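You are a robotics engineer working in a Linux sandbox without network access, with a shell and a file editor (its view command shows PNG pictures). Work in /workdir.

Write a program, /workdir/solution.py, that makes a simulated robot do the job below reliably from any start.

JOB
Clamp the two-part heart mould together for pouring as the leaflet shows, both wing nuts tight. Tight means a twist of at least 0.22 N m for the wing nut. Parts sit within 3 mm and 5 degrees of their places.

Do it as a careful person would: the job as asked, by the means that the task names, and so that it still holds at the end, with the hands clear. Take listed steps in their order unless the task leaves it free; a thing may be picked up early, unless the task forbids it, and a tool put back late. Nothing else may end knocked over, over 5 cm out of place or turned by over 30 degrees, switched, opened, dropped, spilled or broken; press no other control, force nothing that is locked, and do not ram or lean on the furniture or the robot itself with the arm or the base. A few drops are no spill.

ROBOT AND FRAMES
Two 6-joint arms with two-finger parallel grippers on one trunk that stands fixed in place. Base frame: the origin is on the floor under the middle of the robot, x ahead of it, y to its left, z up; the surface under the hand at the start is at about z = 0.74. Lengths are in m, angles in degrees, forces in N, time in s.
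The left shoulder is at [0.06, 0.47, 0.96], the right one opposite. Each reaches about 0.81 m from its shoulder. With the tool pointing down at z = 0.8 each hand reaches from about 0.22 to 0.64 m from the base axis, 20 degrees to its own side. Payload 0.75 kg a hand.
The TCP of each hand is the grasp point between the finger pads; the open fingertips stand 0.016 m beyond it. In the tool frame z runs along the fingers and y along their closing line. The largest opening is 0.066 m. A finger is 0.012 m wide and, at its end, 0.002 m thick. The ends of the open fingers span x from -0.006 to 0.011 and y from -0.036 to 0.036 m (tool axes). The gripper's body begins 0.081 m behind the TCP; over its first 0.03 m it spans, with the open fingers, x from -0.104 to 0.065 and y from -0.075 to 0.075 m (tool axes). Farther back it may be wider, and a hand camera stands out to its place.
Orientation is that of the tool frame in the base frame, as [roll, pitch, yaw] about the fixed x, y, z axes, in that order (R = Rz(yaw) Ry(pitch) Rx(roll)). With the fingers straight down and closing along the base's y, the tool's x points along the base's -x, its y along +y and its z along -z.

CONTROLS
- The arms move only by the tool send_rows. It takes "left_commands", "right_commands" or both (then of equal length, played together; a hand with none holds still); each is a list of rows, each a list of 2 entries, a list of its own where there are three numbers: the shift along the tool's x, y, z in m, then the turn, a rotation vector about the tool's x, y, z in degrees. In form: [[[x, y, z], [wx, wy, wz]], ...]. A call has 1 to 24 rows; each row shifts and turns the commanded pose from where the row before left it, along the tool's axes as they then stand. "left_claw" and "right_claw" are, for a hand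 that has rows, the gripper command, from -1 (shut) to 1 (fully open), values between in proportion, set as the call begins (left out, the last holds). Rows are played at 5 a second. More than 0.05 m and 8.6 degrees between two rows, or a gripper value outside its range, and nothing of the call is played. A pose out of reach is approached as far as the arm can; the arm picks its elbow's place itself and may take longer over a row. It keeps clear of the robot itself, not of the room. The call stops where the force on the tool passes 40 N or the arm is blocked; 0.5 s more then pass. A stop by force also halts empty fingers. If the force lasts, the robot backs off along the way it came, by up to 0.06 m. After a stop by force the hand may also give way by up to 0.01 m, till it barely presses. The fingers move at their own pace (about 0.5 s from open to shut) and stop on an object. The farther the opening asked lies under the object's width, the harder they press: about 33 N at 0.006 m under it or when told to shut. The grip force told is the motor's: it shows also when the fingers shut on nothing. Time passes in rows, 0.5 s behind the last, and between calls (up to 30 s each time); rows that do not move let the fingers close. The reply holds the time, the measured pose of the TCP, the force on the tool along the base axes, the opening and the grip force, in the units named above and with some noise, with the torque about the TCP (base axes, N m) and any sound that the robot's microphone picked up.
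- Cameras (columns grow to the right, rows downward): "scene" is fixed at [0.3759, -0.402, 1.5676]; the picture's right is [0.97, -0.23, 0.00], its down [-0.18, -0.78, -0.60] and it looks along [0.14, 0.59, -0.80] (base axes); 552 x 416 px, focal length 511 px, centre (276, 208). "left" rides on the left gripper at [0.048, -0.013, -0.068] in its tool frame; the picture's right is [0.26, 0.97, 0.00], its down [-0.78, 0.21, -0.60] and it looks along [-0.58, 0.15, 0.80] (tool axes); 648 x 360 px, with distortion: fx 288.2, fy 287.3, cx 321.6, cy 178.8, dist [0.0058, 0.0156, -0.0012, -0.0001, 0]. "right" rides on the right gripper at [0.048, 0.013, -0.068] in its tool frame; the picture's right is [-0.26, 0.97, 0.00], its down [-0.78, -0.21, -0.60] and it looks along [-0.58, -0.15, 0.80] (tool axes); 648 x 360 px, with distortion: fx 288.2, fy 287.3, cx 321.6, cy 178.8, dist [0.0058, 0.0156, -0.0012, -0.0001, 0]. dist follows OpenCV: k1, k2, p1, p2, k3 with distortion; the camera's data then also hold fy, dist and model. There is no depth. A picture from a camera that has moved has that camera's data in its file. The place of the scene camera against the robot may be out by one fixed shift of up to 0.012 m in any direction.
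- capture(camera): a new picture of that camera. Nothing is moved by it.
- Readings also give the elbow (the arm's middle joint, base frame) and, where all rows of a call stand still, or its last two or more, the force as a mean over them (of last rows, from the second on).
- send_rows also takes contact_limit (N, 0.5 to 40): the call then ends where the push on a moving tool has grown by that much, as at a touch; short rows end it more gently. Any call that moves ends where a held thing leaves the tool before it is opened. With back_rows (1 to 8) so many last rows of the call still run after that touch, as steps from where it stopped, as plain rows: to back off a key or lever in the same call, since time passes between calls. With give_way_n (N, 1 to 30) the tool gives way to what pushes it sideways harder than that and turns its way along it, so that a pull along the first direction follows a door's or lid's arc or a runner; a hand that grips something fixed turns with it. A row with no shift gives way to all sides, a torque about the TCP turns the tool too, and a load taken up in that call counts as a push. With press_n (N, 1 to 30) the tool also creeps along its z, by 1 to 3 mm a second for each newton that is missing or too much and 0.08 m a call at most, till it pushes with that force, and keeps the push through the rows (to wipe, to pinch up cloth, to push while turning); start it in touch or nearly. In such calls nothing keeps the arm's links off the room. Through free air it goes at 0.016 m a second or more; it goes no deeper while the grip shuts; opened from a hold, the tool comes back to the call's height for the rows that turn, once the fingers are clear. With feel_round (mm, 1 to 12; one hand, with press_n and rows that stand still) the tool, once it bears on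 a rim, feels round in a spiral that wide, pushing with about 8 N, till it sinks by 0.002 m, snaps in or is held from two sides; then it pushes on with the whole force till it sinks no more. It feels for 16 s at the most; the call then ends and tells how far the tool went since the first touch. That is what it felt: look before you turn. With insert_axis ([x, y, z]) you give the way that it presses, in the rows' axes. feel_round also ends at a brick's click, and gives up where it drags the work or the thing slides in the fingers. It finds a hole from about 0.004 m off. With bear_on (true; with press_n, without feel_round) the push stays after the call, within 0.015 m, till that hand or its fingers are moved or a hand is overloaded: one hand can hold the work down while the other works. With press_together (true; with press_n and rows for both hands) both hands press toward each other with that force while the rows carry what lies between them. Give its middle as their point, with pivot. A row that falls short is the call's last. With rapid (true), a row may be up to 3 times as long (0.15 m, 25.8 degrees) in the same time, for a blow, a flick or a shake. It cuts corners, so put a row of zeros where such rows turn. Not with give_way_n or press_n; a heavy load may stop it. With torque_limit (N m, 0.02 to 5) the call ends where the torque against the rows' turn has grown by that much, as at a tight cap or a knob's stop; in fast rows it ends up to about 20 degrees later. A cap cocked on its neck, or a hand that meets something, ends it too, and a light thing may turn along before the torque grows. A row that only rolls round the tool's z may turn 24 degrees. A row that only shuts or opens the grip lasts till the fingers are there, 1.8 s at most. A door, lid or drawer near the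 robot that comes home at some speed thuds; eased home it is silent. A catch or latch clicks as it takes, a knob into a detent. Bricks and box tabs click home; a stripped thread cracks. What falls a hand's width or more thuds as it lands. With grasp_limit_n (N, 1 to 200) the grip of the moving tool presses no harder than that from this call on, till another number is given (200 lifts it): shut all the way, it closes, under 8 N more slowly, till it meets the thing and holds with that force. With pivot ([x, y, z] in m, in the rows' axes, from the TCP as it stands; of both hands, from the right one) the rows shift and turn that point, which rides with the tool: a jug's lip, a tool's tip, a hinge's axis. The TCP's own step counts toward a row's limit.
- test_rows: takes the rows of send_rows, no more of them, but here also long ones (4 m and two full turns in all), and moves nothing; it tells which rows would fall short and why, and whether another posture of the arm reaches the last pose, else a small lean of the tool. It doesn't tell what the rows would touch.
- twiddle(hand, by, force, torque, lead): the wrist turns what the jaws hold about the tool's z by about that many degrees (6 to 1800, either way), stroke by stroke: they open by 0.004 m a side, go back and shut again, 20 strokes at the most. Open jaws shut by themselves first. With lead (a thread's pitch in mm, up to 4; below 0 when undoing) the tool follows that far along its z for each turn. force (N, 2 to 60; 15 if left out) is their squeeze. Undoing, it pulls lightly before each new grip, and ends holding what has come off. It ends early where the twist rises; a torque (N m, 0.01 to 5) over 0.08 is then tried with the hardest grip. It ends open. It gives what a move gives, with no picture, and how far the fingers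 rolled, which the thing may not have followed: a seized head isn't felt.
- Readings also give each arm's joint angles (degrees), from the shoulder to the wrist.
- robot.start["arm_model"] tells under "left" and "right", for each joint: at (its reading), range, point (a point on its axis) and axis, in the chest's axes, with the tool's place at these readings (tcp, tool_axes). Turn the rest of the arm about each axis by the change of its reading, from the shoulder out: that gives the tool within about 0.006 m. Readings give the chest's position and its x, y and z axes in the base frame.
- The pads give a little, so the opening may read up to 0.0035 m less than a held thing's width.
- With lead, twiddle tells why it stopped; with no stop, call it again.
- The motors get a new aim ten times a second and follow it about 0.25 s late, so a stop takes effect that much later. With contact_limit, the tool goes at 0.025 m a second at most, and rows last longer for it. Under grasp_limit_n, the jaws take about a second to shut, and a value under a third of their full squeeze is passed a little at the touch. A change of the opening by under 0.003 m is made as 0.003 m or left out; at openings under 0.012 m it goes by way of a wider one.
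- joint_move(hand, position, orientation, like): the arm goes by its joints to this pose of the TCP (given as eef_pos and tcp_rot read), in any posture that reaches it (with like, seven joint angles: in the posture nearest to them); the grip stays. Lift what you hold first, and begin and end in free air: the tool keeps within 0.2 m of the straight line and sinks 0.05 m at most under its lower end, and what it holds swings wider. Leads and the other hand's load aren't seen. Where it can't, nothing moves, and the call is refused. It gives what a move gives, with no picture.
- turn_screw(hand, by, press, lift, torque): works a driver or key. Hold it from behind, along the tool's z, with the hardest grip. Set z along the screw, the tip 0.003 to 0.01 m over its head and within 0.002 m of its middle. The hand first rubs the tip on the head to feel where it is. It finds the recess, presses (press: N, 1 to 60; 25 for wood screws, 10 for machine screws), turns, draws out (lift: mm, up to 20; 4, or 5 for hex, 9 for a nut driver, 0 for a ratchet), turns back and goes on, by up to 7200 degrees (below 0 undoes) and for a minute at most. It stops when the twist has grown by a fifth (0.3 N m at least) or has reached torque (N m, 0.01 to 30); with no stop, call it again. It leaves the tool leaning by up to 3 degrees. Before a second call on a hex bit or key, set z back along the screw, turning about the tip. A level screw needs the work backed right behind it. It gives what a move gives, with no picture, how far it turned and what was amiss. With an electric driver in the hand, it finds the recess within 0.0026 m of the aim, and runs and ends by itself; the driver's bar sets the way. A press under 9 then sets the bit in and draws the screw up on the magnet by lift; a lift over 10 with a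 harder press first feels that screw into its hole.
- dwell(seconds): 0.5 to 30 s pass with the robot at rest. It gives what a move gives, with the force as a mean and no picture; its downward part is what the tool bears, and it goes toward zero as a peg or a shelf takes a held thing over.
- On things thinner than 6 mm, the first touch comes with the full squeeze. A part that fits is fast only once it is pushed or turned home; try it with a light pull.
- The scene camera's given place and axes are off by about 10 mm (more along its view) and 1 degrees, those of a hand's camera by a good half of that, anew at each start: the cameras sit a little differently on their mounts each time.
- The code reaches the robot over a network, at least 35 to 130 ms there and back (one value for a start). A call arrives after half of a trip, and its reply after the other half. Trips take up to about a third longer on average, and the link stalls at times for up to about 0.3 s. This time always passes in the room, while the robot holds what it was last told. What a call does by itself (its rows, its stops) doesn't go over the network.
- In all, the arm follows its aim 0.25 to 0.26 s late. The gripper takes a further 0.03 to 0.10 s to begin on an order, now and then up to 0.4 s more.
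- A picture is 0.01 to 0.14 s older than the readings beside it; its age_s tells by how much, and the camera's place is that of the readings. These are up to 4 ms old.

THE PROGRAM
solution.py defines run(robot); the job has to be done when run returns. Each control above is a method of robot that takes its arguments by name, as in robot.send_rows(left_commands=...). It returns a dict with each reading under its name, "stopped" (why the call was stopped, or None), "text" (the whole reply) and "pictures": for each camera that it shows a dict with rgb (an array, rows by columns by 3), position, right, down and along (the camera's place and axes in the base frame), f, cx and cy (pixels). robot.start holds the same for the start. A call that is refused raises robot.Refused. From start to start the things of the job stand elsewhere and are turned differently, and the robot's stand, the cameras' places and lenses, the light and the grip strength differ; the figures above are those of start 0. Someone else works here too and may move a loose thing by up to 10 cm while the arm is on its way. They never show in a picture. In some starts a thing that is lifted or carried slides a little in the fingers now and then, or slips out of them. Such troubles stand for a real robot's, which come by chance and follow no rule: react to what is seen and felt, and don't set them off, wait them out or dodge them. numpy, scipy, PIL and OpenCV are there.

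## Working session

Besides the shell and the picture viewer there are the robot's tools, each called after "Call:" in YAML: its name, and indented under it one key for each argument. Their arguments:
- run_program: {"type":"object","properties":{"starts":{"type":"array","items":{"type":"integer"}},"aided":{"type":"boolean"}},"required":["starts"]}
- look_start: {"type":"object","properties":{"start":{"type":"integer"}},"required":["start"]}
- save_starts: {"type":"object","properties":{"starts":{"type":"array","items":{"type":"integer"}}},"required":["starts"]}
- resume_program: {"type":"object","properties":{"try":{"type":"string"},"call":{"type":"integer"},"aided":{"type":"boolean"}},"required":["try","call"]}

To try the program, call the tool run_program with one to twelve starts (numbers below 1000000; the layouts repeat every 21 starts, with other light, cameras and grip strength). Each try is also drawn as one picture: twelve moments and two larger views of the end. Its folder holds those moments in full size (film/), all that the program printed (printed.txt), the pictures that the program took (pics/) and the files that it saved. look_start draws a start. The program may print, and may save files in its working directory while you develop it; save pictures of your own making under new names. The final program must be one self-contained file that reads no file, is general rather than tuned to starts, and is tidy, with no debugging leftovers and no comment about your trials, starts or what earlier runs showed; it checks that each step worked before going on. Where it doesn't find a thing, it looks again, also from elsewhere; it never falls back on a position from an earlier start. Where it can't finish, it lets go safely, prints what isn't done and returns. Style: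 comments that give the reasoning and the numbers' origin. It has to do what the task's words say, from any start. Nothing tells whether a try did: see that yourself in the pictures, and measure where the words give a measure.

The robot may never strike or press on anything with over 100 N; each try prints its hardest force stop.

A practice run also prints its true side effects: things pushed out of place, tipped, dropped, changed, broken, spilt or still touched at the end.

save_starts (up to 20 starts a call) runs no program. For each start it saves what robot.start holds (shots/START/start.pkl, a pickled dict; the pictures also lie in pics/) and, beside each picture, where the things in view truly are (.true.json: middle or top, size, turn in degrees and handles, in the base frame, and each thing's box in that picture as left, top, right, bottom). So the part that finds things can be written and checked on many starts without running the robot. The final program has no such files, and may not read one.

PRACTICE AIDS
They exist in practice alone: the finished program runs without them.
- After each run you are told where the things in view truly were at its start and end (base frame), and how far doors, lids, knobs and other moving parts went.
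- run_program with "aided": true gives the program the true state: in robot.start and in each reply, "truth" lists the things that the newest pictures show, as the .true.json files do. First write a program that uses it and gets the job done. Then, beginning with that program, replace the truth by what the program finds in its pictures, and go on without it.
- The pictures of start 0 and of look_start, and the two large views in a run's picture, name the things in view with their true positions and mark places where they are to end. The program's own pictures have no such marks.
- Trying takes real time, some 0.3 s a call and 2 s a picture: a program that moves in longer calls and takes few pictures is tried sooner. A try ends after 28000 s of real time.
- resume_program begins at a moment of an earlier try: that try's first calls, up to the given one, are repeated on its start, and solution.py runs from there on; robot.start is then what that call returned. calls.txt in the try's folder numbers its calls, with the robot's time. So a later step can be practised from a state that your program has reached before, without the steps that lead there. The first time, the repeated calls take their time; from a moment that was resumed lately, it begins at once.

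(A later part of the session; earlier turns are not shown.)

```bash
cd /workdir/dev; cat src/f_arm.py
```

```text
# ---------------------------------------------------------------- moving an arm

class Trouble(Exception):
    """A step did not work out. The job looks again and tries it anew."""


class Refusal(Trouble):
    """The robot would not make a move."""


DOWN = np.array([0, 0, -1.0])


def tool_reading(reply, hand):
    return frame(reply[hand + "_eef_pos"], Rotation.from_euler("xyz", reply[hand + "_tcp_rot"], degrees=True).as_matrix())


def camera_reading(data):
    return frame(data["position"], Rotation.from_matrix(np.c_[data["right"], data["down"], data["along"]]).as_matrix())


def shoulder_of(start, hand):
    return shift(*np.round(np.add(start["arm_model"][hand]["point"][1], start["chest position"]), 3))


def mount_of(start, hand):
    return inv(tool_reading(start, hand)) @ camera_reading(start["pictures"][hand])


def across(way, length):
    """Weights for the errors that count on a line of approach. A turn about it counts at a lever of `length`."""
    weights = np.zeros((6, 6))
    weights[:3, :3], weights[3:, 3:] = np.eye(3) - np.outer(way, way), length * np.outer(way, way) + 0.005 * np.eye(3)
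    return weights


class Arm:
    """Drives one arm by its joints, with the sag and the friction of each joint allowed for."""

    def __init__(self, robot, world, hand):
        self.robot, self.world, self.hand = robot, world, hand
        self.shoulder, self.mount = shoulder_of(robot.start, hand), mount_of(robot.start, hand)
        self.mirror = np.array([-1, 1, 1, -1, 1, -1] if hand == "left" else [1] * 6)  # how the readings count each joint
        self.read(robot.start)
        self.command = self.q

    @property
    def q(self):
        return self.world.q[self.hand]

    @property
    def tool(self):
        return self.world.where(self.hand)

    @property
    def width(self):
        return self.world.opening[self.hand]

    def band(self, q):
        return friction_band(q, 0.2 * (self.world.held(self.hand) in SOFT))

    def locate(self, tool):
        """The pose readings are finer than those of the joints, so the joint angles are taken from them."""
        q = inverse(inv(self.shoulder) @ tool)[0]
        if self.reply[self.hand + "_joint angles"][5] < 0:
            q = q * [1, 1, 1, 1, -1, 1] - np.pi * np.sign(q) * [0, 0, 0, 1, 0, 1]
        self.world.moved(self.hand, q)

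    def read(self, reply):
        self.reply = reply
        self.locate(tool_reading(reply, self.hand))
        self.world.opening[self.hand] = reply[self.hand + "_grip_width"]

    def call(self, control, **arguments):
        """Gives whether the call ran to its end."""
        try:
            self.read(getattr(self.robot, control)(**arguments))
        except self.robot.Refused as refusal:
            note("REFUSED", refusal, deg(self.q), arguments)  #D
            raise Refusal(f"{control} was refused: {refusal}") from refusal
        stopped, held = self.reply["stopped"], self.world.held(self.hand)
        if stopped:
            note("STOP", stopped)  #D
            self.command = self.q
        if held and self.width < 0.002:
            self.world.forget(held)
            raise Trouble(f"{held} slipped out")
        if stopped and (held or "passed its limit" in stopped):
            raise Trouble(stopped)
        return not stopped

    def aim(self, command, parts=2):
        """A long move that the robot refuses may still be possible in parts."""
        T, like = self.shoulder @ forward(command), np.insert(deg(command) * self.mirror, 2, 0)
        before, self.command = self.command, command
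        try:
            return self.call("joint_move", hand=self.hand, position=T[:3, 3].tolist(), like=like.tolist(),
                             orientation=Rotation.from_matrix(T[:3, :3]).as_euler("xyz", degrees=True).tolist())
        except Refusal:
            self.command = before
            if parts == 0:
                self.world.shunned += [(self.hand, command)] * 3
                raise
            self.aim((before + command) / 2, parts - 1)
            return self.aim(command, parts - 1)

    def roll(self, angle, opening, pace=23, **limits):
        """Set the fingers, then turn the last joint alone by so many degrees, `pace` of them in a row."""
        count = min(int(np.ceil(abs(angle) / pace)), 21)
        rows = [[[0, 0, 0], [0, 0, 0]]] * 3 + [[[0, 0, 0], [0, 0, angle / max(count, 1)]]] * count
        self.command = self.command + rad([0, 0, 0, 0, 0, angle])
        claw = float(np.clip(2 * opening / WIDEST - 1, -1, 1))
        return self.call("send_rows", **{self.hand + "_commands": rows, self.hand + "_claw": claw}, **limits)

    def grip(self, opening):
        if abs(self.width - opening) > 0.002:
            self.roll(0, opening)

    def look(self, survey=False):
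        """Gives the names of the things that a new picture shows."""
        self.call("dwell", seconds=0.5)  # the soft joints settle only after a move has returned
        data = self.robot.capture(camera=self.hand)["pictures"][self.hand]
        self.locate(camera_reading(data) @ inv(self.mount))
        return self.world.see(self.hand, data, survey)

    def goto(self, q):
        """A joint that is to move is sent to the edge of its friction band, the others keep their strain."""
        middle, half = self.band(q)
        way, strained = q - self.q, np.clip(self.command - self.q - middle, -half, half)
        return self.aim(q + middle + np.where(np.abs(way) > rad(0.04), np.sign(way) * half, strained))

    def joints(self, tool):
        """Joint angles for a pose in free air, drawn toward the shoulder and kept within the joints' ranges."""
        toward = np.r_[self.shoulder[:2, 3] - tool[:2, 3], 0]
        q, reach = self.world.joints_for(self.hand, shift(*np.outer(toward / np.linalg.norm(toward), np.arange(0, 0.2, 0.002))) @ tool)
        q = q[np.argmax((reach < 0.599) & (q[:, 1] < rad(68.5)))]
        return np.clip(q, rad([-170, -100, 5, -170, 3, -171]), rad([170, 68.5, 172, 170, 123, 171]))

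    def travel(self, goal):
        """Go to a pose by the lowest way that clears everything, since a slip from low down does no harm."""
        relief, name = Relief(self.world), self.world.held(self.hand)
        load = apply(self.world.pose[name], bulk(kind_of(name))) if name else np.zeros((0, 3))
        ways, start, end = [], self.q, self.joints(goal)
        for up, down in sorted(itertools.product([0, 0.03, 0.06, 0.1, 0.15, 0.22], repeat=2), key=sum):
            way = [start] + [self.joints(raised(T, dz)) for T, dz in ((self.tool, up), (goal, down)) if dz] + [end]
            legs = [relief.gap_in_passing(self.world.tool_at(self.hand, np.linspace(a, b, 25)), self.width, load)
                    for a, b in zip(way, way[1:])]
            gap = legs[1 if up else 0].min()
            if not up and not down and np.abs(end - start).max() < rad(12):  # a short step needs no more room than its ends have
                gap += max(0, 0.015 - min(legs[0][0], legs[0][-1]))
            ways.append((min(gap, 0.012), way))
            if gap >= 0.012:
                break
        gap, way = max(ways, key=lambda w: w[0])
        note("travel", len(way) - 1, round(gap, 3))  #D
        for q in way[1:]:
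            self.goto(q)

    def withdraw(self, way, distances):
        """Move along a straight line. A short first step takes up the joints' slack, which would bend the line."""
        start = self.tool
        for distance in distances:
            self.goto(self.joints(shift(*way * distance) @ start))

    def miss(self, goal, point, q=None):
        """Shift of a point of the tool from where the goal has it, and the tool's turn from the goal's."""
        return difference(self.world.tool_at(self.hand, self.q if q is None else q) @ shift(*point), goal @ shift(*point))

    def solve(self, goal, point, joints, weights):
        """The joint angles that come nearest to the goal when only some joints move."""
        q = self.q.copy()
        for _ in range(3):
            error = weights @ self.miss(goal, point, q)
            J = np.array([weights @ self.miss(goal, point, q + 1e-5 * np.eye(6)[j]) - error for j in joints]).T / 1e-5
            q[joints] -= np.linalg.lstsq(J, error, rcond=None)[0]
        return q

    def steer(self, goal, point):
        """The waist sticks and slips by a millimetre, so the wrist makes up for its small errors."""
        q = self.joints(goal)
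        if abs(q[0] - self.q[0]) < rad(0.22) and np.abs(q - self.q).max() < rad(5):
            q = np.clip(self.solve(goal, point, [1, 2, 3, 4, 5], np.diag([1, 1, 1, 0.02, 0.02, 0.02])), q - rad(3), q + rad(3))
        self.goto(q)

    def align(self, goal, point, way, tolerance, length=0.0):
        """Bring a point of the tool onto its line of approach. The wrist's joints have the finest steps."""
        weights = across(way, length)
        trace = []  #D
        for _ in range(6):
            miss = self.miss(goal, point)
            error = np.linalg.norm(weights @ miss)
            trace.append(round(error / MM, 1))  #D
            if error < tolerance:
                break
            if error > 0.003 or np.linalg.norm(miss[3:]) > rad(2):
                self.steer(shift(*way * (miss[:3] @ way)) @ goal, point)
            else:
                self.aim(self.command + self.solve(goal, point, [3, 4, 5], weights) - self.q)
        note("  align", trace)  #D

    def advance(self, goal, point, way, step, within=0.001, nudges=1):
        """Close in on a pose along a line, in measured steps. Gives the distance left where something stops the tool.

        Sent far beyond an obstacle, the soft wrist would give way sideways. So a stalled arm is only
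        nudged down, by about 2 N.
        """
        stalls, left = 0, -self.miss(goal, point)[:3] @ way
        trace = []  #D
        while left > within and stalls <= nudges:
            if stalls:
                self.aim(self.command + rad([0, 0.22, 0.12, 0, 0, 0]))
            else:
                self.steer(shift(*way * min(step - left, 0)) @ goal, point)
            before, left = left, -self.miss(goal, point)[:3] @ way
            stalls = stalls + 1 if before - left < 0.0006 else 0
            trace.append(tuple((self.miss(goal, point)[:3] / MM).round(1).tolist()))  #D
        note("  advance", trace)  #D
        return left

    def settle(self, goal, point, length, within, least, most):
        """Lower a part until it bears. Where that is on a rim, the wrist drags it to and fro until it drops in."""
        def sink(aside):
            return self.advance(shift(*aside, -0.0035) @ goal, point, DOWN, 0.003, nudges=0) - 0.0035

        left, drag, k = sink([0, 0]), 0.001, 0
        while k < least or left > within and k < most:
            k += 1
            # Steps by the golden angle cross the middle each time, and cover a disc of 2 mm radius evenly.
            aside, start = 0.00055 * np.sqrt(k) * np.array([np.cos(2.4 * k), np.sin(2.4 * k)]), self.miss(goal, point)[:2]
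            way, spin = aside - start, 0.001 * np.sin(1.5 * k) / length if length else 0
            pulled = np.r_[aside + drag * way / np.linalg.norm(way), 0, 0, 0, spin]
            q = self.solve(nudged(goal @ shift(*point), pulled) @ shift(*-point), point, [3, 4, 5], across(DOWN, length))
            middle, half = self.band(q)
            self.aim(np.r_[self.command[:3] + rad([0, 0.015, 0]), (q + middle + np.sign(q - self.q) * half)[3:]])
            miss, before = self.miss(goal, point), left
            # The wrist yields about 1 mm to a newton, so it has to aim beyond the spot by as much as the rim drags.
            left, drag = miss[2], np.clip(drag + 0.6 * (aside - miss[:2]) @ way / np.linalg.norm(way), 0, 0.0035)
            note("  feel", aside / MM, miss[:3] / MM, round(drag / MM, 1))  #D
            if before - left > 0.001:
                left = sink(miss[:2])
        if k:  # take the wrist's strain off the part
            self.aim(np.r_[self.command[:3], (self.q + self.band(self.q)[0])[3:]])
        return left
```

```bash
cd /workdir/dev; sed -n 1,260p src/g_job.py
```

```text
# ---------------------------------------------------------------- the job

ASTRIDE, CLEAR = 0.022, 0.052  # openings that pass round a nut's hub, and round its wings
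IDLE = 43  # degrees that the fingers turn, from astride the wings, until their edges meet them
# The last joint trails its command by 7 degrees for each N m, which measures a twist better than the torque reading.
SNUG, TIGHT = 1.5, 3.0  # about 0.2 and 0.4 N m
# Fewest and most wriggles at a seat. Bar and funnel can stick a little short of it, too little to feel,
# but a funnel that is dragged far wedges itself in, and a pin swings round in the fingers.
WRIGGLES = dict(bar=(6, 14), funnel=(3, 5), pin=(0, 2))
# The leaflet's order: (what is done, the part, how far it is turned if it's a nut). The first nut waits just
# over the bar and both are made snug before either is tightened, so that the bar stays level.
STEPS = [("lay the pink half in the fence", "pink", {}), ("set the first pin", "pin 1", {}), ("set the second pin", "pin 2", {}),
         ("lay the blue half on", "blue", {}), ("lay the bar on", "bar", {}),
         ("run the first nut down", "nut 1", dict(gap=0.6 * MM)), ("run the second nut down", "nut 2", dict(lag=SNUG)),
         ("tighten the first nut", "nut 1", dict(lag=TIGHT)), ("tighten the second nut", "nut 2", dict(lag=TIGHT)),
         ("set the funnel in", "funnel", {})]
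DEAR = 30  # a route that costs more has the arm at the ends of its range
SIDE = dict(left=1, right=-1)
# x, y, z, yaw and pitch of the left hand for pictures of its half of the table. The right hand mirrors them.
SURVEY = [(0.26, 0.27, 1.0, -60, -10), (0.46, 0.26, 1.0, -60, -10), (0.36, 0.14, 1.0, 15, -10)]


class Unfinished(Exception):
    """The job can't be finished."""


class Job:
    def __init__(self, robot):
        self.world = World({h: shoulder_of(robot.start, h) for h in HANDS}, {h: mount_of(robot.start, h) for h in HANDS})
        self.arms = {hand: Arm(robot, self.world, hand) for hand in HANDS}
        self.parked, self.todo, self.route, self.surveyed = set(), list(STEPS), None, False

    # ------------------------------------------------------------ looking

    def park(self, hand):
        if hand not in self.parked:
            self.arms[hand].travel(pointing_down(0.27, 0.43 * SIDE[hand], 1.02, 0))
            self.parked.add(hand)

    def use(self, hand):
        """One hand works at a time, while the other waits out of its way."""
        self.park(HANDS[hand == "left"])
        self.parked.discard(hand)
        return self.arms[hand]

    def viewpoint(self, place, distance, hands=HANDS, turned=0):
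        """A hand and its pose for a picture of a place. `turned` picks another side to look from."""
        world, options = self.world, []
        relief, (yaw, slant) = Relief(world), rad(grid(np.arange(0, 360, 15), np.arange(18, 56, 9))).T
        for hand in hands:
            cameras = shift(*place) @ turn(2, yaw) @ turn(0, np.pi + slant) @ shift(z=-distance)
            tools = cameras @ inv(world.pose[hand + " camera"])
            cost = strain(world, hand, tools) + (lean(tools) / 40) ** 2 + ((deg(slant) - 25) / 20) ** 2
            cost += 2 * (turned > 0) * np.cos(yaw - 2.1 * turned) + 5 * (world.held(hand) is not None)
            cost[relief.gap_in_passing(tools, WIDEST, np.zeros((0, 3))) < 0.02] = np.inf
            options.append((cost.min(), hand, tools[cost.argmin()]))
        cost, hand, tool = min(options, key=lambda option: option[0])
        return (hand, tool) if np.isfinite(cost) else None

    def look_from(self, hand, tool, survey=False):
        arm = self.use(hand)
        arm.travel(tool)
        if not self.world.held(hand):
            arm.grip(WIDEST)
        return arm.look(survey)

    def survey(self, needed):
        """Look the table over until these things are found: where one was last, from high up, then from close by.

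        The first survey finds all parts and takes all the high views, to map what else stands about.
        """
        world = self.world

        def missing():
            return [name for name in (needed if self.surveyed else THINGS[:-1]) if not world.knows(name)]

        if self.surveyed and not missing():
            return
        views = [self.viewpoint([*T[:2, 3], TABLE + 0.02], 0.26) for name, T in world.last.items() if name not in world.pose]
        views += [(hand, pointing_down(x, y * SIDE[hand], z, yaw * SIDE[hand], pitch))
                  for hand in HANDS[::-1] for x, y, z, yaw, pitch in SURVEY]
        closer = (self.viewpoint([x, y, TABLE], 0.24, turned=turned)
                  for turned in (0, 1) for y in (-0.1, -0.28, 0.08, 0.26, -0.42, 0.42) for x in (0.62, 0.46, 0.3))
        for k, view in enumerate(itertools.chain(views, closer)):
            if k == len(views) + 18:
                world.doubted.clear()
            if not missing() and (self.surveyed or k >= len(views)):
                break
            if view:
                with contextlib.suppress(Refusal):
                    self.look_from(*view, survey=True)
            if k == len(views) - 1:
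                world.chart()
        world.chart()
        if missing():
            raise Unfinished("can't find " + ", ".join(missing()))
        self.surveyed = True

    def confirm(self, name):
        """Look at a thing from up to three sides. Where none shows it, it counts as lost."""
        place = apply(self.world.where(name), shape_of(name).middle[None])[0]
        for turned in range(3):
            view = self.viewpoint(place, 0.15 + shape_of(name).radius, turned=turned)
            if view and name in self.look_from(*view):
                return
            if not self.world.knows(name):
                break
        self.world.doubt(name)
        raise Trouble(f"{name} is not where it was")

    # ------------------------------------------------------------ picking and placing

    def place_of(self, name):
        return self.world.where(SEATS[name].host) @ SEATS[name].pose

    def placed(self, name):
        """Within 2.5 mm and 3 degrees of its place, which leaves a margin to the 3 mm and 5 degrees allowed."""
        if not self.world.knows(name) or self.world.parent[name] != SEATS[name].host:
            return False
        off = inv(SEATS[name].pose) @ self.world.pose[name]
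        askew = off[2, 2] if kind_of(name) in ROUND + ("nut",) else min(off[2, 2], abs(off[0, 0]))
        if name in NUTS:  # the thread will right a loose nut, and holds one that is lower
            return off[2, 3] < -0.002 or np.linalg.norm(off[:2, 3]) < 0.002 and off[2, 3] < 0.0025 and askew > np.cos(rad(9))
        return np.linalg.norm(off[:2, 3]) < 0.0025 and -0.0035 < off[2, 3] < 0.0015 and askew > np.cos(rad(3))

    def approach(self, arm, route):
        """Bring the hand to 30 mm from its grasp, with two looks on the way. Gives the grasp's pose by those."""
        name = route.name
        planned = goal = route.pose() @ route.grasp
        arm.grip(route.opening)
        for back in (0.075, 0.03):
            arm.travel(goal @ shift(z=-back))
            if name not in arm.look():
                self.world.shunned.append((arm.hand, arm.q))
                raise Trouble(f"{name} does not show")
            goal = route.pose() @ route.grasp
            if np.linalg.norm(difference(goal, planned) * [1, 1, 1, 0.08, 0.08, 0.08]) > 0.018:
                raise Trouble(f"{name} has moved")
        return goal

    def drag(self, arm, route):
        goal = self.approach(arm, route)
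        arm.advance(raised(goal, 0.007), PADS, DOWN, 0.012, 0.003)
        arm.align(goal, PADS, DOWN, 0.0015)
        arm.advance(raised(goal, -0.005), PADS, DOWN, 0.004, nudges=0)
        start = raised(goal, arm.miss(goal, PADS)[2] - 0.003)  # the soft joints turn these 3 mm into some 3 N
        for share in np.linspace(0.2, 1, 5):
            arm.goto(arm.joints(shift(*route.pull * share) @ start))
            note("  drag", arm.miss(shift(*route.pull * share) @ goal, PADS)[:3] / MM, arm.reply[arm.hand + "_contact_force"])  #D
        arm.withdraw(-DOWN, [0.008, 0.04])
        self.world.put(route.name, None, route.end, 4 * SHOVED)
        arm.grip(WIDEST)
        arm.look()
        self.confirm(route.name)

    def take(self, arm, route):
        world, name = self.world, route.name
        world.pose[name] = world.pose[name] @ inv(route.pose()) @ route.best_turn(route.pose(), route.grasp)[0]
        goal = self.approach(arm, route)
        way, small = goal[:3, 2], route.kind in ("pin", "nut", "funnel")
        arm.advance(goal @ shift(z=-0.016), PADS, way, 0.02, 0.003)
        arm.align(goal, PADS, way, 0.0012 if small else 0.002)
        arm.advance(goal, PADS, way, 0.006)
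        arm.align(goal, PADS, way, 0.0009 if small else 0.002)
        arm.grip(0)
        low, high = route.grip.width
        note("width", arm.width)  #D
        route.origin = world.where(name)
        if low < arm.width < high:
            world.clamp(name, arm.hand)
        elif route.rough and 0.008 < arm.width < WIDEST - 0.001:
            world.attach(name, arm.hand)
            world.loosen(name, ASKEW)
        else:
            world.loosen(name, SHOVED)
            world.shunned.append((arm.hand, arm.q))
            self.let_go(arm, route.opening)
            raise Trouble(f"missed {name}")
        route.width = arm.width
        arm.withdraw(-DOWN, [0.003, 0.016, 0.04] if route.kind == "pin" else [0.004, 0.035])

    def let_go(self, arm, opening):
        arm.grip(opening)
        arm.withdraw(-arm.tool[:3, 2], [0.004, 0.025, 0.06])

    def inspect(self, arm, route):
        """A picture tells how the part sits in the fingers now, and where its place is."""
        shifted = abs(arm.width - route.width) > 0.0025
        if shifted:
            route.width, route.rough = arm.width, True
            self.world.loosen(route.name, 4 * ASKEW)
        arm.look()
        if shifted:
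            raise Trouble(f"{route.name} has shifted in the fingers")

    def set_down(self, arm, route, pose, rest):
        """Leave a part on the table, for a better grip or for the other hand."""
        world, name = self.world, route.name
        arm.travel(raised(pose @ inv(world.pose[name]), 0.035))
        self.inspect(arm, route)
        goal, point = pose @ inv(world.pose[name]), world.pose[name][:3, 3]
        arm.advance(raised(goal, 0.008), point, DOWN, 0.015, 0.003)
        arm.advance(goal, point, DOWN, 0.004, 0.001 if name in NUTS else 0.0005, nudges=name not in NUTS)  # a push would flip a nut out
        world.put(name, None, shift(*np.r_[arm.miss(goal, point)[:2], 0]) @ rest, SHOVED / 4)
        self.let_go(arm, route.opening)
        if name not in arm.look() and world.knows(name):  # it has come to rest in another way
            world.forget(name)

    def insert(self, arm, route, pose):
        world, name, seat = self.world, route.name, SEATS[route.name]
        turned = seat.pose @ inv(route.goals[0]) @ pose
        underside = np.outer([-1, 1], [seat.length, 0, 0])
        # The funnel has to pass the bar's hole and then the blue half's, which may lie 2 mm apart.
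        aside = middle = (world.where("blue") - world.where("bar"))[:2, 3] / 3 if name == "funnel" else np.zeros(2)

        def target():
            if not world.knows(seat.host):
                raise Trouble(f"{seat.host} is not where it was")
            return shift(*aside) @ world.where(seat.host) @ turned @ inv(world.pose[name]), world.pose[name][:3, 3]

        arm.travel(raised(target()[0], max(seat.entry, STUD_TOP * MM + TABLE - pose[2, 3] if seat.length else 0) + 0.025))
        self.inspect(arm, route)
        for attempt in range(4):
            if attempt and route.kind not in ("pin", "nut"):  # the others hide their places, so they are tried to each side
                aside = middle + turn(2, 2.1 * attempt + route.tries)[:2, 0] * (0.002 if seat.length else 0.001)
            goal, point = target()
            arm.advance(raised(goal, seat.entry + 0.009), point, DOWN, 0.02, 0.003)
            self.inspect(arm, route)
            goal, point = target()
            arm.advance(raised(goal, seat.entry + 0.003), point, DOWN, 0.004, 0.0015)
            arm.align(goal, point, DOWN, 0.0007, seat.length)
            left = arm.settle(goal, point, seat.length, min(0.65 * seat.entry, 0.0033), *WRIGGLES.get(route.kind, (0, 14)))
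            if name in NUTS and abs(arm.width - route.width) > 0.0025:  # its stud has twisted it round, and holds it now
                break
            # A long part that lands on one end turns in the fingers, so the tool's height alone may deceive.
            self.inspect(arm, route)
            goal, point = target()
            proud = apply(inv(self.place_of(name)) @ world.where(name), underside)[:, 2].max()
            note("left", round(left / MM, 1), "proud", round(proud / MM, 1))  #D
            if proud < min(0.82 * seat.entry, 0.0042):  # a seated part reads 0 to 3 mm high while the arm presses on it
                break
            arm.withdraw(-DOWN, [0.003, seat.entry + 0.016 - arm.miss(goal, point)[2]])
        else:
            route.tries += seat.length > 0  # a slab hides its place, so it is set down to have a look at that
            raise Trouble(f"{name} does not go in")
        # Counting a nut's turns tells its height better than pictures do, so they aren't let change it.
        unsure = spread([seat.play, seat.play, dict(bar=1.5, funnel=2, nut=0).get(route.kind, 0.2)], [0.4, 0.4, 12 if name in NUTS else 0.5])
        world.put(name, seat.host, turned if name in NUTS else seat.pose, unsure)
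        self.let_go(arm, route.opening)
        if name not in arm.look() or name == "funnel":  # its height only shows from a second side
            self.confirm(name)
        note("placed?", name, self.placed(name), untwist(inv(seat.pose) @ world.pose[name]) / [MM, MM, MM, *rad([1, 1, 1])])  #D

    def plan(self, name):
        """A route for a part. Where no grasp gets at it, a neighbour is put aside, or else the part is dragged."""
        world = self.world
        route, outline = Route(world, name, self.place_of(name)), apply(world.where(name), bulk(kind_of(name)))
        for other in SEATS if np.isinf(route.cost) else ():
```

```bash
cd /workdir/dev; sed -n 260,500p src/g_job.py; cat wrap.py 2>/dev/null | head -80; ls
```

```text
        for other in SEATS if np.isinf(route.cost) else ():
            if other != name and world.knows(other) and world.parent[other] is None:
                apart = np.linalg.norm((apply(world.where(other), bulk(kind_of(other)))[:, None] - outline)[..., :2], axis=2).min()
                if apart < 0.022 and (aside := Route(world, other, world.where(other))).cost < DEAR:
                    return aside
        if route.cost > DEAR and (route.kind in HOOKS or world.parent[name] is None):
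            route.plan_drag()
        return route

    def pick(self, name):
        self.route = route = self.plan(name)
        name = self.world.watched = route.name
        note("route", name, route.hand, round(route.cost, 1), route.rough, (route.grasp[:3, 3] / MM).round(), lean(route.grasp).round())  #D
        if not np.isfinite(route.cost):
            self.world.doubt(name)
            raise Trouble(f"{name} is out of reach")
        arm = self.use(route.hand)
        if SEATS[name].length and route.direct:
            # A slab in the hand hides its place, so the empty hand looks at it first, from the posture it will have there.
            arm.travel(raised(route.best_turn(route.goals, route.grasp)[0] @ route.grasp, 0.085))
            arm.look()
        if route.pull is None:
            self.take(arm, route)
            self.inspect(arm, route)
        else:
            self.drag(arm, route)

    def carrying(self):
        return self.route is not None and self.world.held(self.route.hand) is not None

    def put(self, aside=False):
        """Take the part in the hand to its seat, or a step on the way there. After two failures it gets a new grip."""
        route, arm = self.route, self.use(self.route.hand)
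        self.world.watched = route.name
        if route.tries and self.world.knows(SEATS[route.name].host):
            route.lead_to(self.place_of(route.name))
        route.tries += 1
        pose, rest = route.destination(aside or route.tries > 2)
        note("destination", pose[:3, 3].round(3), rest is None)  #D
        if rest is None:
            self.insert(arm, route, pose)
        else:
            self.set_down(arm, route, pose, rest)

    # ------------------------------------------------------------ turning the nuts

    def station(self, name):
        """The hand that turns a nut, and its pose on the base for a seated nut, with the last joint at zero.

        That joint's axis runs through the middle of the wings, and the fingertips stay 7 mm over
        the bar, or more where the hand has to lean for the reach.
        """
        world, options = self.world, []
        side, slant = rad(grid(np.arange(0, 360, 15), np.arange(0, 21, 2))).T
        tools = self.place_of(name) @ shift(z=10 * MM) @ turn(2, side) @ turn(1, np.pi - slant) @ shift(z=-(6 + 12 * np.sin(slant)) * MM)
        for hand in HANDS:
            unrolled = tools @ turn(2, -world.joints_for(hand, tools)[0][:, 5])
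            cost = strain(world, hand, unrolled) + (deg(slant) / 8) ** 2 + 0.5 * (hand in self.parked)
            options.append((cost.min(), hand, inv(world.where("base")) @ unrolled[cost.argmin()]))
        cost, hand, station = min(options, key=lambda option: option[0])
        note("station", name, hand, round(cost, 1), lean(station).round())  #D
        if not np.isfinite(cost):
            raise Unfinished(f"{name} can't be reached on its stud")
        return hand, station

    def screw(self, name, gap=-np.inf, lag=SNUG):
        """Run a nut down until it is `gap` over the bar or resists with that `lag` of the last joint.

        The fingers don't grip it, as the hand can't keep to its axis: astride the hub, they push
        the wings round with their edges, half a turn at a stroke.
        """
        world, (hand, station) = self.world, self.station(name)
        arm, mould = self.use(hand), world.where("base")[:2, 3]

        def astride(least=-165):
            """The nut's height over the bar, and the last joint's angle and the hand's pose astride its wings."""
            height, wings = world.pose[name][2, 3] - BAR_TOP, (inv(station) @ world.pose[name])[:2, 0]
            start = (deg(np.arctan2(wings[1], wings[0])) - least) % 180 + least
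            return height, start, world.where("base") @ raised(station, 0.7 * height) @ turn(2, rad(start))

        def look():
            shown = name in arm.look()
            if not self.placed(name) or np.linalg.norm(world.where("base")[:2, 3] - mould) > 0.012:
                raise Trouble(f"{name} has moved")
            return shown

        arm.grip(CLEAR)
        arm.travel(astride()[2] @ shift(z=-0.04))
        if not look():
            raise Trouble(f"{name} does not show")
        goal = astride()[2]
        arm.advance(goal, np.zeros(3), goal[:3, 2], 0.012, 0.002)
        # While the hand rolls, the other joints creep to the middle of their friction bands. The trim learns where that is.
        trim, rolled, unseen = rad([0, 0.12, 0.1, 0, 0, 0]), False, 0
        for _ in range(40):
            q = arm.joints(astride()[2])
            if not rolled:
                arm.goto(q)
            command = q + arm.band(q)[0] + trim
            arm.aim(command)
            trim[:5] = np.clip(trim + 0.3 * rolled * (q - arm.q), -rad(0.6), rad(0.6))[:5]
            unseen = 0 if look() else unseen + 1
            height, start, goal = astride(deg(arm.q[5]) - 90)
            miss = arm.miss(goal, np.zeros(3))
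            astray = max(np.linalg.norm(miss[:3]) / 0.003, np.linalg.norm(miss[3:]) / rad(20))
            note("stroke", round(start), "gap", round(height / MM, 2), miss[:3] / MM, round(astray, 1), unseen)  #D
            if unseen > 3 or astray > 2 and not rolled:
                raise Trouble(f"the fingers aren't astride {name}")
            if astray > 1 and rolled:
                rolled = False
                continue
            way = min((height - gap) / PITCH * 360, 180, 165 - IDLE - start)
            if way < 40:
                break
            resists, rolled = self.stroke(arm, command, start + IDLE, start + IDLE + way, lag, height < 0.0015), True
            turned = max(deg(arm.q[5]) - start - IDLE, 0)
            world.pose[name] = raised(world.pose[name], -min(PITCH * turned / 360, height + 0.3 * MM)) @ turn(2, -rad(turned))
            world.loosen(name, SPUN / 16)
            if not np.allclose(arm.command[:5], command[:5]) or resists:  # a stop has cleared the command
                arm.aim(np.r_[command[:5], arm.q[5] - rad(10)])
            if resists and height < 0.003:
                break
            if resists:
                raise Trouble(f"{name} binds on its way down")
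            arm.grip(CLEAR)
        else:
            raise Trouble(f"{name} does not go down")
        self.let_go(arm, CLEAR)

    def stroke(self, arm, command, touch, end, lag, slowly):
        """One push of the wings, between two angles of the last joint. Gives whether they came to resist with that lag."""
        # A stop acts 0.25 s late and the twist grows by 0.014 N m a degree, so a nut near its seat is turned slowly.
        ends = [touch - 15, *np.arange(touch + 85, end, 100), end] if slowly else [end]
        for k, angle in enumerate(ends):
            ran = arm.roll(angle - deg(arm.command[5]), ASTRIDE, 5 if k else 23, torque_limit=0.2)
            note("  rolled", ran, deg(arm.q[5]).round(1), deg(arm.command[5] - arm.q[5]).round(1), arm.width, arm.reply[arm.hand + "_ft_torque"])  #D
            if not ran:
                break
        if ran or "left the tool" in arm.reply["stopped"]:  # that stop comes from a wing sliding off a finger
            return False
        angle, trails = deg(arm.q[5]), [0]
        for _ in range(50):
            if angle > 164 or np.less(trails, 1.1).sum() > 4:
                break
            if arm.aim(np.r_[command[:5], rad(angle + 5)]):
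                angle += 5
                trails.append(angle - deg(arm.q[5]))
                note("  step", round(angle), round(trails[-1], 1), arm.width, arm.reply[arm.hand + "_ft_torque"])  #D
            # The nut sticks and slips, so the last two steps count together.
            if np.mean(trails[-2:]) > lag or trails[-1] > 1.5 * lag:
                return True
        return False

    # ------------------------------------------------------------ the steps

    def due(self, name):
        """The part to work on for a step: an earlier one that has come out, if nothing covers it yet."""
        top = max([seat.layer for other, seat in SEATS.items() if self.placed(other)], default=0)
        return next(other for other, seat in SEATS.items() if other == name or seat.layer >= top and not self.placed(other))

    def recover(self, name):
        """Get the working hand clear, and find out where the part and the mould are now."""
        for hand in set(HANDS) - self.parked:
            arm = self.arms[hand]
            if self.world.held(hand):
                arm.withdraw(-DOWN, [0.004, 0.03])
            else:  # the fingers may still pinch what has slipped out of them
                self.let_go(arm, max(arm.width, 0.024))
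        if self.world.on_stud(name):  # the count of its turns may be out
            self.world.loosen(name, spread([0, 0, 1.5], 0))
        for thing in (name, self.world.stack()[-1]):
            if self.world.knows(thing) and not self.carrying():
                self.confirm(thing)

    def step(self, name, **turning):
        """Fit a part, and turn it if it's a nut. After any trouble, look again and go on from what shows."""
        part, shaken = name, False
        for _ in range(18):
            try:
                if shaken:
                    self.recover(part)
                self.survey(["base"])
                part = self.world.watched = self.due(name)
                self.survey([SEATS[part].host, part])
                if self.placed(part) and not self.carrying():
                    return turning and self.screw(name, **turning)
                if not self.carrying():
                    self.pick(part)
                if self.carrying():
                    self.put(aside=self.route.name != part)
                shaken = False
            except Trouble as trouble:
                note("TROUBLE", trouble)  #D
                shaken = True
        raise Unfinished(f"{name} can't be fitted")

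    def assemble(self):
        while self.todo:
            label, name, turning = self.todo[0]
            checkpoint(self, label)  #D
            self.step(name, **turning)
            del self.todo[0]

    def leave(self):
        """Set down what a hand still holds, and take both hands clear of the work."""
        for attempt in range(6):
            try:
                if self.carrying() and attempt < 3:
                    self.put(aside=True)
                elif self.carrying():  # no free spot is within reach, so it goes straight down onto what is there
                    arm, name = self.arms[self.route.hand], self.route.name
                    arm.advance(raised(arm.tool, TABLE - arm.tool[2, 3]), PADS, DOWN, 0.004, nudges=0)
                    self.world.forget(name)
                    self.let_go(arm, WIDEST)
                for hand in HANDS:
                    self.park(hand)
                return
            except Trouble as trouble:
                print(f"While clearing the hands: {trouble}.")


def run(robot):
    job = Job(robot)
    try:
        job.assemble()
        print("The mould is clamped, both nuts are tight and the funnel is in.")
    except Unfinished as reason:
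        print(f"Stopped: {reason}. Not done: {', '.join(label for label, *_ in job.todo)}.")
    finally:
        job.leave()


# ---- development wrapper
import pickle, time, traceback, base64, copy, zlib
np.set_printoptions(precision=2, suppress=True, linewidth=200)
OUT = open('out.txt', 'w'); DEV = dict(n=0, t=0, truth={}, log=[], sees=[], t0=time.time())
NAME = {'clamp base': 'base', 'pink mould half': 'pink', 'blue mould half': 'blue', 'clamp bar': 'bar', 'parts block': 'block', 'pouring funnel': 'funnel', 'wing nut': 'nut', 'core pin': 'pin'}
CEN = dict(base=34.5, pink=10, blue=9, bar=4, block=10, funnel=25, nut=10.5, pin=17)
def note(*a):
    _note(*a)
    if a and a[0]=='TROUBLE':
        DEV['tr']=DEV.get('tr',0)+1
        if DEV['tr']>MAXTR: raise KeyboardInterrupt
    if DEV['n']>MAXN and a[0]!='END': raise KeyboardInterrupt
def _note(*a): print(f"{DEV['n']:4d}", *[[round(float(x), 2) for x in v] if isinstance(v, list) and v and isinstance(v[0], float) else v for v in a], file=OUT, flush=True)
def state(job):
    views, job.world.views = job.world.views, []; pic = job.world.__dict__.pop('picture', None)
    s = dict(job={k: (None if k == 'route' else v) for k, v in job.__dict__.items() if k not in ('arms', 'world')}, world=job.world.__dict__, n=DEV['n'],
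             arms={h: {k: ({a: b for a, b in v.items() if a not in ('pictures', 'truth', 'arm_model')} if k == 'reply' else v) for k, v in a.__dict__.items() if k not in ('robot', 'world')} for h, a in job.arms.items()})
    s = pickle.dumps(s); job.world.views = views; return zlib.compress(s)
def checkpoint(job, label):
    note('=====', label, f"t={DEV['t']} real={time.time() - DEV['t0']:.0f}"); open(f"cp_{DEV['n']}.pkl", 'wb').write(state(job))
    if label == STOP_AT: raise KeyboardInterrupt
class Rec:
    def __init__(s, robot): s.r = robot; s.start = robot.start; s.Refused = robot.Refused
    def __getattr__(s, name):
        def f(**k):
            rep = getattr(s.r, name)(**k); DEV['n'] += 1; DEV['t'] = rep.get('t', DEV['t'])
            if 'truth' in rep and name == 'capture': DEV['truth'] = rep['truth']
            ex = [l for l in rep['text'].split('\n') if not l.startswith(('t:', 'left_', 'right_', 'chest', 'left j', 'right j', 'taken', 'stopped'))]
            if ex: note('  TEXT', ex)
            DEV['log'].append((DEV['n'], name, k, {a: b for a, b in rep.items() if a not in ('pictures', 'text')}))
            return rep
        return f
def errors(W, names):
    out = {}
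    for n in names:
        k = kind_of(n); C = [t for t in DEV['truth'] if NAME.get(t['name']) == k]
        if not C or not W.knows(n): continue
        T = W.where(n); c = apply(T, np.array([[0, 0, CEN[k] * MM]]))[0]; t = min(C, key=lambda t: np.linalg.norm(c - t['centre']))
        out[n] = np.r_[(c - t['centre']) * 1e3, 0 if k in ROUND else (deg(np.arctan2(T[1, 0], T[0, 0])) - t['yaw'] + 90) % 180 - 90, deg(np.arccos(min(T[2, 2], 1))) - t['tilt']]
    return out
_see = World.see
def see(W, hand, data, survey=False):
    before = pickle.dumps({k: v for k, v in W.__dict__.items() if k not in ('views', 'bare', 'clutter', 'picture')})
    shown = _see(W, hand, data, survey); pic = W.picture; n = DEV['n']
    DEV['sees'].append((n, hand, before, {**data, 'rgb': cv2.imencode('.png', data['rgb'])[1]}, DEV['truth']))
    sc = 1.5; im = cv2.resize(np.clip(pic.rgb[..., ::-1] * (.6 + .4 * pic.clear[..., None]), 0, 255).astype(np.uint8), None, fx=sc, fy=sc, interpolation=cv2.INTER_CUBIC)
    for m, s in pic.sightings.items():
        if s.count:
            for u, w in zip(*s.marks): cv2.circle(im, tuple(np.round(((u + .5) * sc - .5) * 8).astype(int)), 7, (0, 255, 0) if w > .5 else (0, 0, 255), -1, cv2.LINE_AA, 3)
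            u = s.marks[0].mean(0) * sc; cv2.putText(im, f'{m} {s.support:.2f}', (int(u[0]) - 20, int(u[1]) - 15), 0, .6, (0, 255, 255) if s.trusted() else (0, 0, 255), 2)
    cv2.putText(im, f'{n} {hand}', (4, 22), 0, .8, (255, 255, 255), 2); cv2.imwrite(f'v{n:04d}.jpg', im, [cv2.IMWRITE_JPEG_QUALITY, 88])
    E = errors(W, shown); F = (W.watched, SEATS[W.watched].host) if W.watched else ()
    note('  see', hand[0], ' '.join(f"{m}{'' if s.trusted() else '!'}{'^' if W.parent.get(m) in HANDS else ''}:{s.support:.2f}/{s.count}" + (str(E[m].round(1)) if m in E and (m in F or np.abs(E[m][:3]).max() > 12) else '') for m, s in pic.sightings.items() if s.count and (m in F or survey or not s.trusted() and s.count > 30)))
    return shown
World.see = see
def run(robot):
    r = Rec(robot)
    try:
        if RESUME is None: job = Job(r)
        else:
            s = pickle.loads(zlib.decompress(base64.b64decode(RESUME))); job = Job.__new__(Job); job.__dict__ = s['job']; job.world = World.__new__(World); job.world.__dict__ = s['world']; job.arms = {}; DEV['n'] = s['n']
            for h in HANDS: a = job.arms[h] = Arm.__new__(Arm); a.__dict__ = s['arms'][h]; a.robot, a.world = r, job.world
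        MAIN(job)
    except KeyboardInterrupt: pass
    except Exception: note(traceback.format_exc()); print(traceback.format_exc()[-300:])
    finally:
        note('END', f"t={DEV['t']} real={time.time() - DEV['t0']:.0f}"); pickle.dump(DEV['log'], open('log.pkl', 'wb')); pickle.dump(DEV['sees'], open('sees.pkl', 'wb'))
def MAIN(job):
    try: job.assemble()
    except Unfinished as e: note('UNFINISHED', e); print('UNFINISHED', e)
    job.leave()
G.pkl
ba.pkl
ba.py
ba2.py
ba_show.py
build.sh
cal.py
col.pkl
cs.pkl
cs.py
cs2.py
data.py
dl.py
e1.py
e_a.py
e_a1.py
e_a2.py
e_a3.py
e_a4.py
e_a5.py
e_a6.py
e_a7.py
e_a8.py
e_a9.py
e_b.py
e_n.py
e_ramp.py
e_rep.py
e_rep2.py
e_set.py
ed.py
err1.py
err2.py
err3.py
ev.pkl
ev.py
explib.py
explib2.py
f.sh
fin.py
fing.pkl
fing.py
fing2.py
fr1.py
fr2.py
fr3.py
fr4.py
fr5.py
fr6.py
fr7.py
fr8.py
fr9.py
ins.py
ins2.py
kin.py
last.py
layouts.json
layouts2.json
lg.py
lib.py
lib_old.py
lj.py
mk.py
mkcal.py
mo.py
montage.py
mot.py
nd.py
nutv.py
nutv2.py
o.sh
out.txt
p1.txt
p2.txt
pins.py
plot.py
pn.py
pz.py
rec.py
rp.py
rs.py
shapes.py
sk.py
sm.sh
src
src_034
src_035
src_036
src_037
src_039
src_042
src_042b
st.py
t1.py
t1.txt
t10.py
t11.py
t12.py
t12_036.pkl
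t12_039.pkl
t13.py
t2.py
t3.py
t4.pkl
t4.py
t5.py
t6.py
t7.py
t8.py
t9.py
tc.py
tf.py
tp.py
tp2.py
tr.sh
tv.py
tz.py
vis0.py
wrap.py
x_rough.py
x_sweep.py
x_sync.py
```

```bash
cd /workdir/dev; cat t7.py; OMP_NUM_THREADS=1 python3 t7.py 039 042 2>&1 | cut -c1-260 | head -70
```

```text
import glob,re,json,numpy as np,sys
out={}
for d in sorted(sum((glob.glob(f'/workdir/runs/{r}_start*') for r in sys.argv[1:]),[])):
    s=int(d.split('start')[1]);L=open(d+'/out.txt').read().split('\n');name=None;c={};k=0
    for l in L:
        w=l.split()
        if len(w)<3: continue
        if w[1]=='route': name=w[2]
        if w[1]=='destination': k=0;c.setdefault(name,[]).append('|')
        if w[1]=='feel': k+=1
        if w[1]=='left' : c[name].append(f"{k}:{float(w[2]):.0f}/{float(w[4]):.0f}");k=0
    for n,v in c.items(): out.setdefault(n,[]).append((s%21,d.split('/')[-1][:3],re.sub(r'(\| )+','| ',' '.join(v))))
for n in ('pink','blue','bar'):
    print('##',n)
    for r in sorted(out[n]): print(*r)
## pink
0 039 | 0:2/2
0 042 | 0:2/3
1 042 | 0:1/2
2 042 | 0:2/3
3 042 | 8:3/8 5:3/8 13:3/8 0:2/3
4 039 | 1:1/2
5 042 | 1:2/2
6 039 | 0:2/2
6 042 | 8:2/2
7 039 | 0:1/2
8 039 | 14:4/5 0:2/2
8 042 | 0:2/2
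9 039 | 0:1/2
10 042 | 0:2/2
11 039 | 9:2/3
11 042 | 0:3/2
13 039 | 14:5/9 14:5/9 14:5/9 2:2/3
13 042 | 14:6/10 14:6/11 14:9/8 14:8/9 | 14:6/9 14:5/10 14:6/17 1:2/6 | 0:3/3
15 039 | 0:2/2
16 042 | 0:2/2
17 039 | 0:2/2
19 039 | 0:1/2
20 039 | 0:2/2
20 042 | 0:2/2
## blue
0 039 | 1:1/1
0 042 | 14:5/6 9:0/1 | 7:0/1
1 042 | 0:1/1
2 042 | 8:2/2 | 8:2/4 14:9/11 4:0/0
3 042 | 0:1/2
4 039 | 14:14/17 14:11/11 14:11/11 14:14/18 | 14:11/11 14:11/11 14:11/11 14:13/17 | 9:1/1
5 042 | 5:1/1
6 039 | 0:1/0
6 042 | 0:1/1
7 039 | 0:0/1
8 039 | 0:1/2 | 4:1/1
8 042 | 0:1/1
9 039 | 7:0/0
10 042 | 2:0/0
11 039 | 14:12/13 0:1/1
11 042 | 14:10/12 14:11/11 14:9/12 14:11/12 | 0:0/1
13 039 | 0:1/1
13 042 | 14:12/12 14:12/12 14:12/12 7:3/4 | 14:9/11 14:12/13 14:12/12 12:1/2
15 039 | 3:0/0
16 042 | 0:-0/0
17 039 | 0:1/2
19 039 | 0:0/1
20 039 | 0:1/1
20 042 | 0:1/1
## bar
0 039 | 6:1/1
0 042 | 6:1/1
1 042 | 6:-0/-0
2 042 | 6:-0/1
3 042 | 6:1/1
4 039 | 6:0/1
5 042 | 6:0/1
6 039 | 6:1/1
6 042 | 6:-0/0
7 039 | 6:0/0
8 039 | 6:0/2
8 042 | 6:-0/2
9 039 | 6:-1/0
10 042 | 6:2/4 13:1/1
11 039 | 6:-0/1
11 042 | 6:0/1
13 039 | 6:2/3
15 039 | 6:0/1
16 042 | 6:0/0
```

```bash
cd /workdir/dev; cat t13.py; cat pins.py; cat mk.py; cat tr.sh; cat f.sh
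```

```text
# pin insertions: true tip offset from the hole at each look, est. errors
import glob,re,pickle,numpy as np,sys
np.set_printoptions(precision=1,suppress=True,linewidth=220)
for run in sys.argv[1:]:
    d=glob.glob('/workdir/runs/'+run)[0];L=open(d+'/out.txt').read().split('\n');cur=None
    log={n:r for n,nm,k,r in pickle.load(open(d+'/log.pkl','rb')) if nm=='capture'}
    print('##',run);on=False;last=None;pink=None;up=''
    for l in L:
        w=l.split()
        if len(w)<3: continue
        if w[1]=='route': cur=w[2];on=False;rt=' '.join(w[2:])
        if w[1]=='destination':
            on=cur=='pin' and w[-1]=='True'
            if on: print('  ',rt)
        if w[1]=='advance': last=re.findall(r'\(([^()]*)\)',l)[-1:] 
        if w[1]=='upset' and w[2]=='pin': up='U'
        if w[1]=='see':
            for t in log[int(w[0])]['truth']:
                if t['name']=='pink mould half': pink=t
            if on:
                y=np.radians(pink['yaw']);c=np.array(pink['centre']);H=[c+s*.031*np.array([np.cos(y),np.sin(y),0])+[0,0,.01] for s in(-1,1)]
                P=[(np.array(t['centre'])-h,t) for t in log[int(w[0])]['truth'] if t['name']=='core pin' for h in H if t['centre'][2]>.7735 and np.linalg.norm((np.array(t['centre'])-h)[:2])<.02]
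                m=re.search(r'pin \d!?\^?:\S+( +[-\d.]+\]?){0,5}',l.replace('[ ','['));pk=re.search(r'pink!?:[\d./]+',l)
                print(w[0],*[f"{(v*1e3).round(1)} t{t['tilt']}" for v,t in P],last,up,m and m.group(0),pk and pk.group(0))
            up=''
        if w[1] in('left','placed?') and on: print('     ',l[:40])
        if w[1]=='placed?': on=False
# true state of the pins in the pink half's frame, last seen
import glob,pickle,sys,numpy as np
for d in sorted(sum((glob.glob(f'/workdir/runs/{r}_start*') for r in sys.argv[1:]),[])):
    pink=None;last={}
    for n,nm,k,r in pickle.load(open(d+'/log.pkl','rb')):
        if nm!='capture': continue
        for t in r.get('truth',[]):
            if t['name']=='pink mould half': pink=t
        for t in r.get('truth',[]):
            if t['name']=='core pin' and pink:
                y=np.radians(pink['yaw']%180);v=(np.array(t['centre'])-pink['centre'])*1e3;v=np.array([v[0]*np.cos(y)+v[1]*np.sin(y),-v[0]*np.sin(y)+v[1]*np.cos(y),v[2]])
                if abs(v[0])<60 and abs(v[1])<30 and v[2]<30: last[v[0]>0]=f"{n}:{v.round()}t{t['tilt']}"
    print(d.split('/')[-1],*last.values())
#!/usr/bin/env python3
# mk.py [stop=label] [resume=run:call] [extra=file]
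import sys,glob,base64
o=dict(a.split('=',1) for a in sys.argv[1:])
src=''.join(open(f).read() for f in sorted(glob.glob('/workdir/dev/src/*.py')))
open('/workdir/dev/lib.py','w').write(src+'\ndef note(*a): pass\ndef checkpoint(*a): pass\n')
res=None
if 'resume' in o:
    run,call=o['resume'].split(':');res=base64.b64encode(open(glob.glob(f'/workdir/runs/{run}*')[0]+f'/cp_{call}.pkl','rb').read()).decode()
open('/workdir/solution.py','w').write(src+open('/workdir/dev/wrap.py').read()+(open(o['extra']).read() if 'extra' in o else '')+f"\nSTOP_AT={o.get('stop')!r}\nRESUME={res!r}\nMAXTR={o.get('tr',4)}\nMAXN={o.get('n',1400)}\n")
#!/bin/bash
for d in /workdir/runs/$1_start*; do echo "## $(basename $d)"; grep -E "TROUBLE|END|Error|UNFIN|passed|heard" $d/out.txt | cut -c1-90 | sed 's/TROUBLE//' | tr '\n' ';' | tr -s ' '; echo; done
#!/bin/bash
awk -v a=$2 -v b=$3 '$1>=a&&$1<=b' /workdir/runs/$1/out.txt | grep -v -E "travel|  align" | cut -c1-${4:-170}
```

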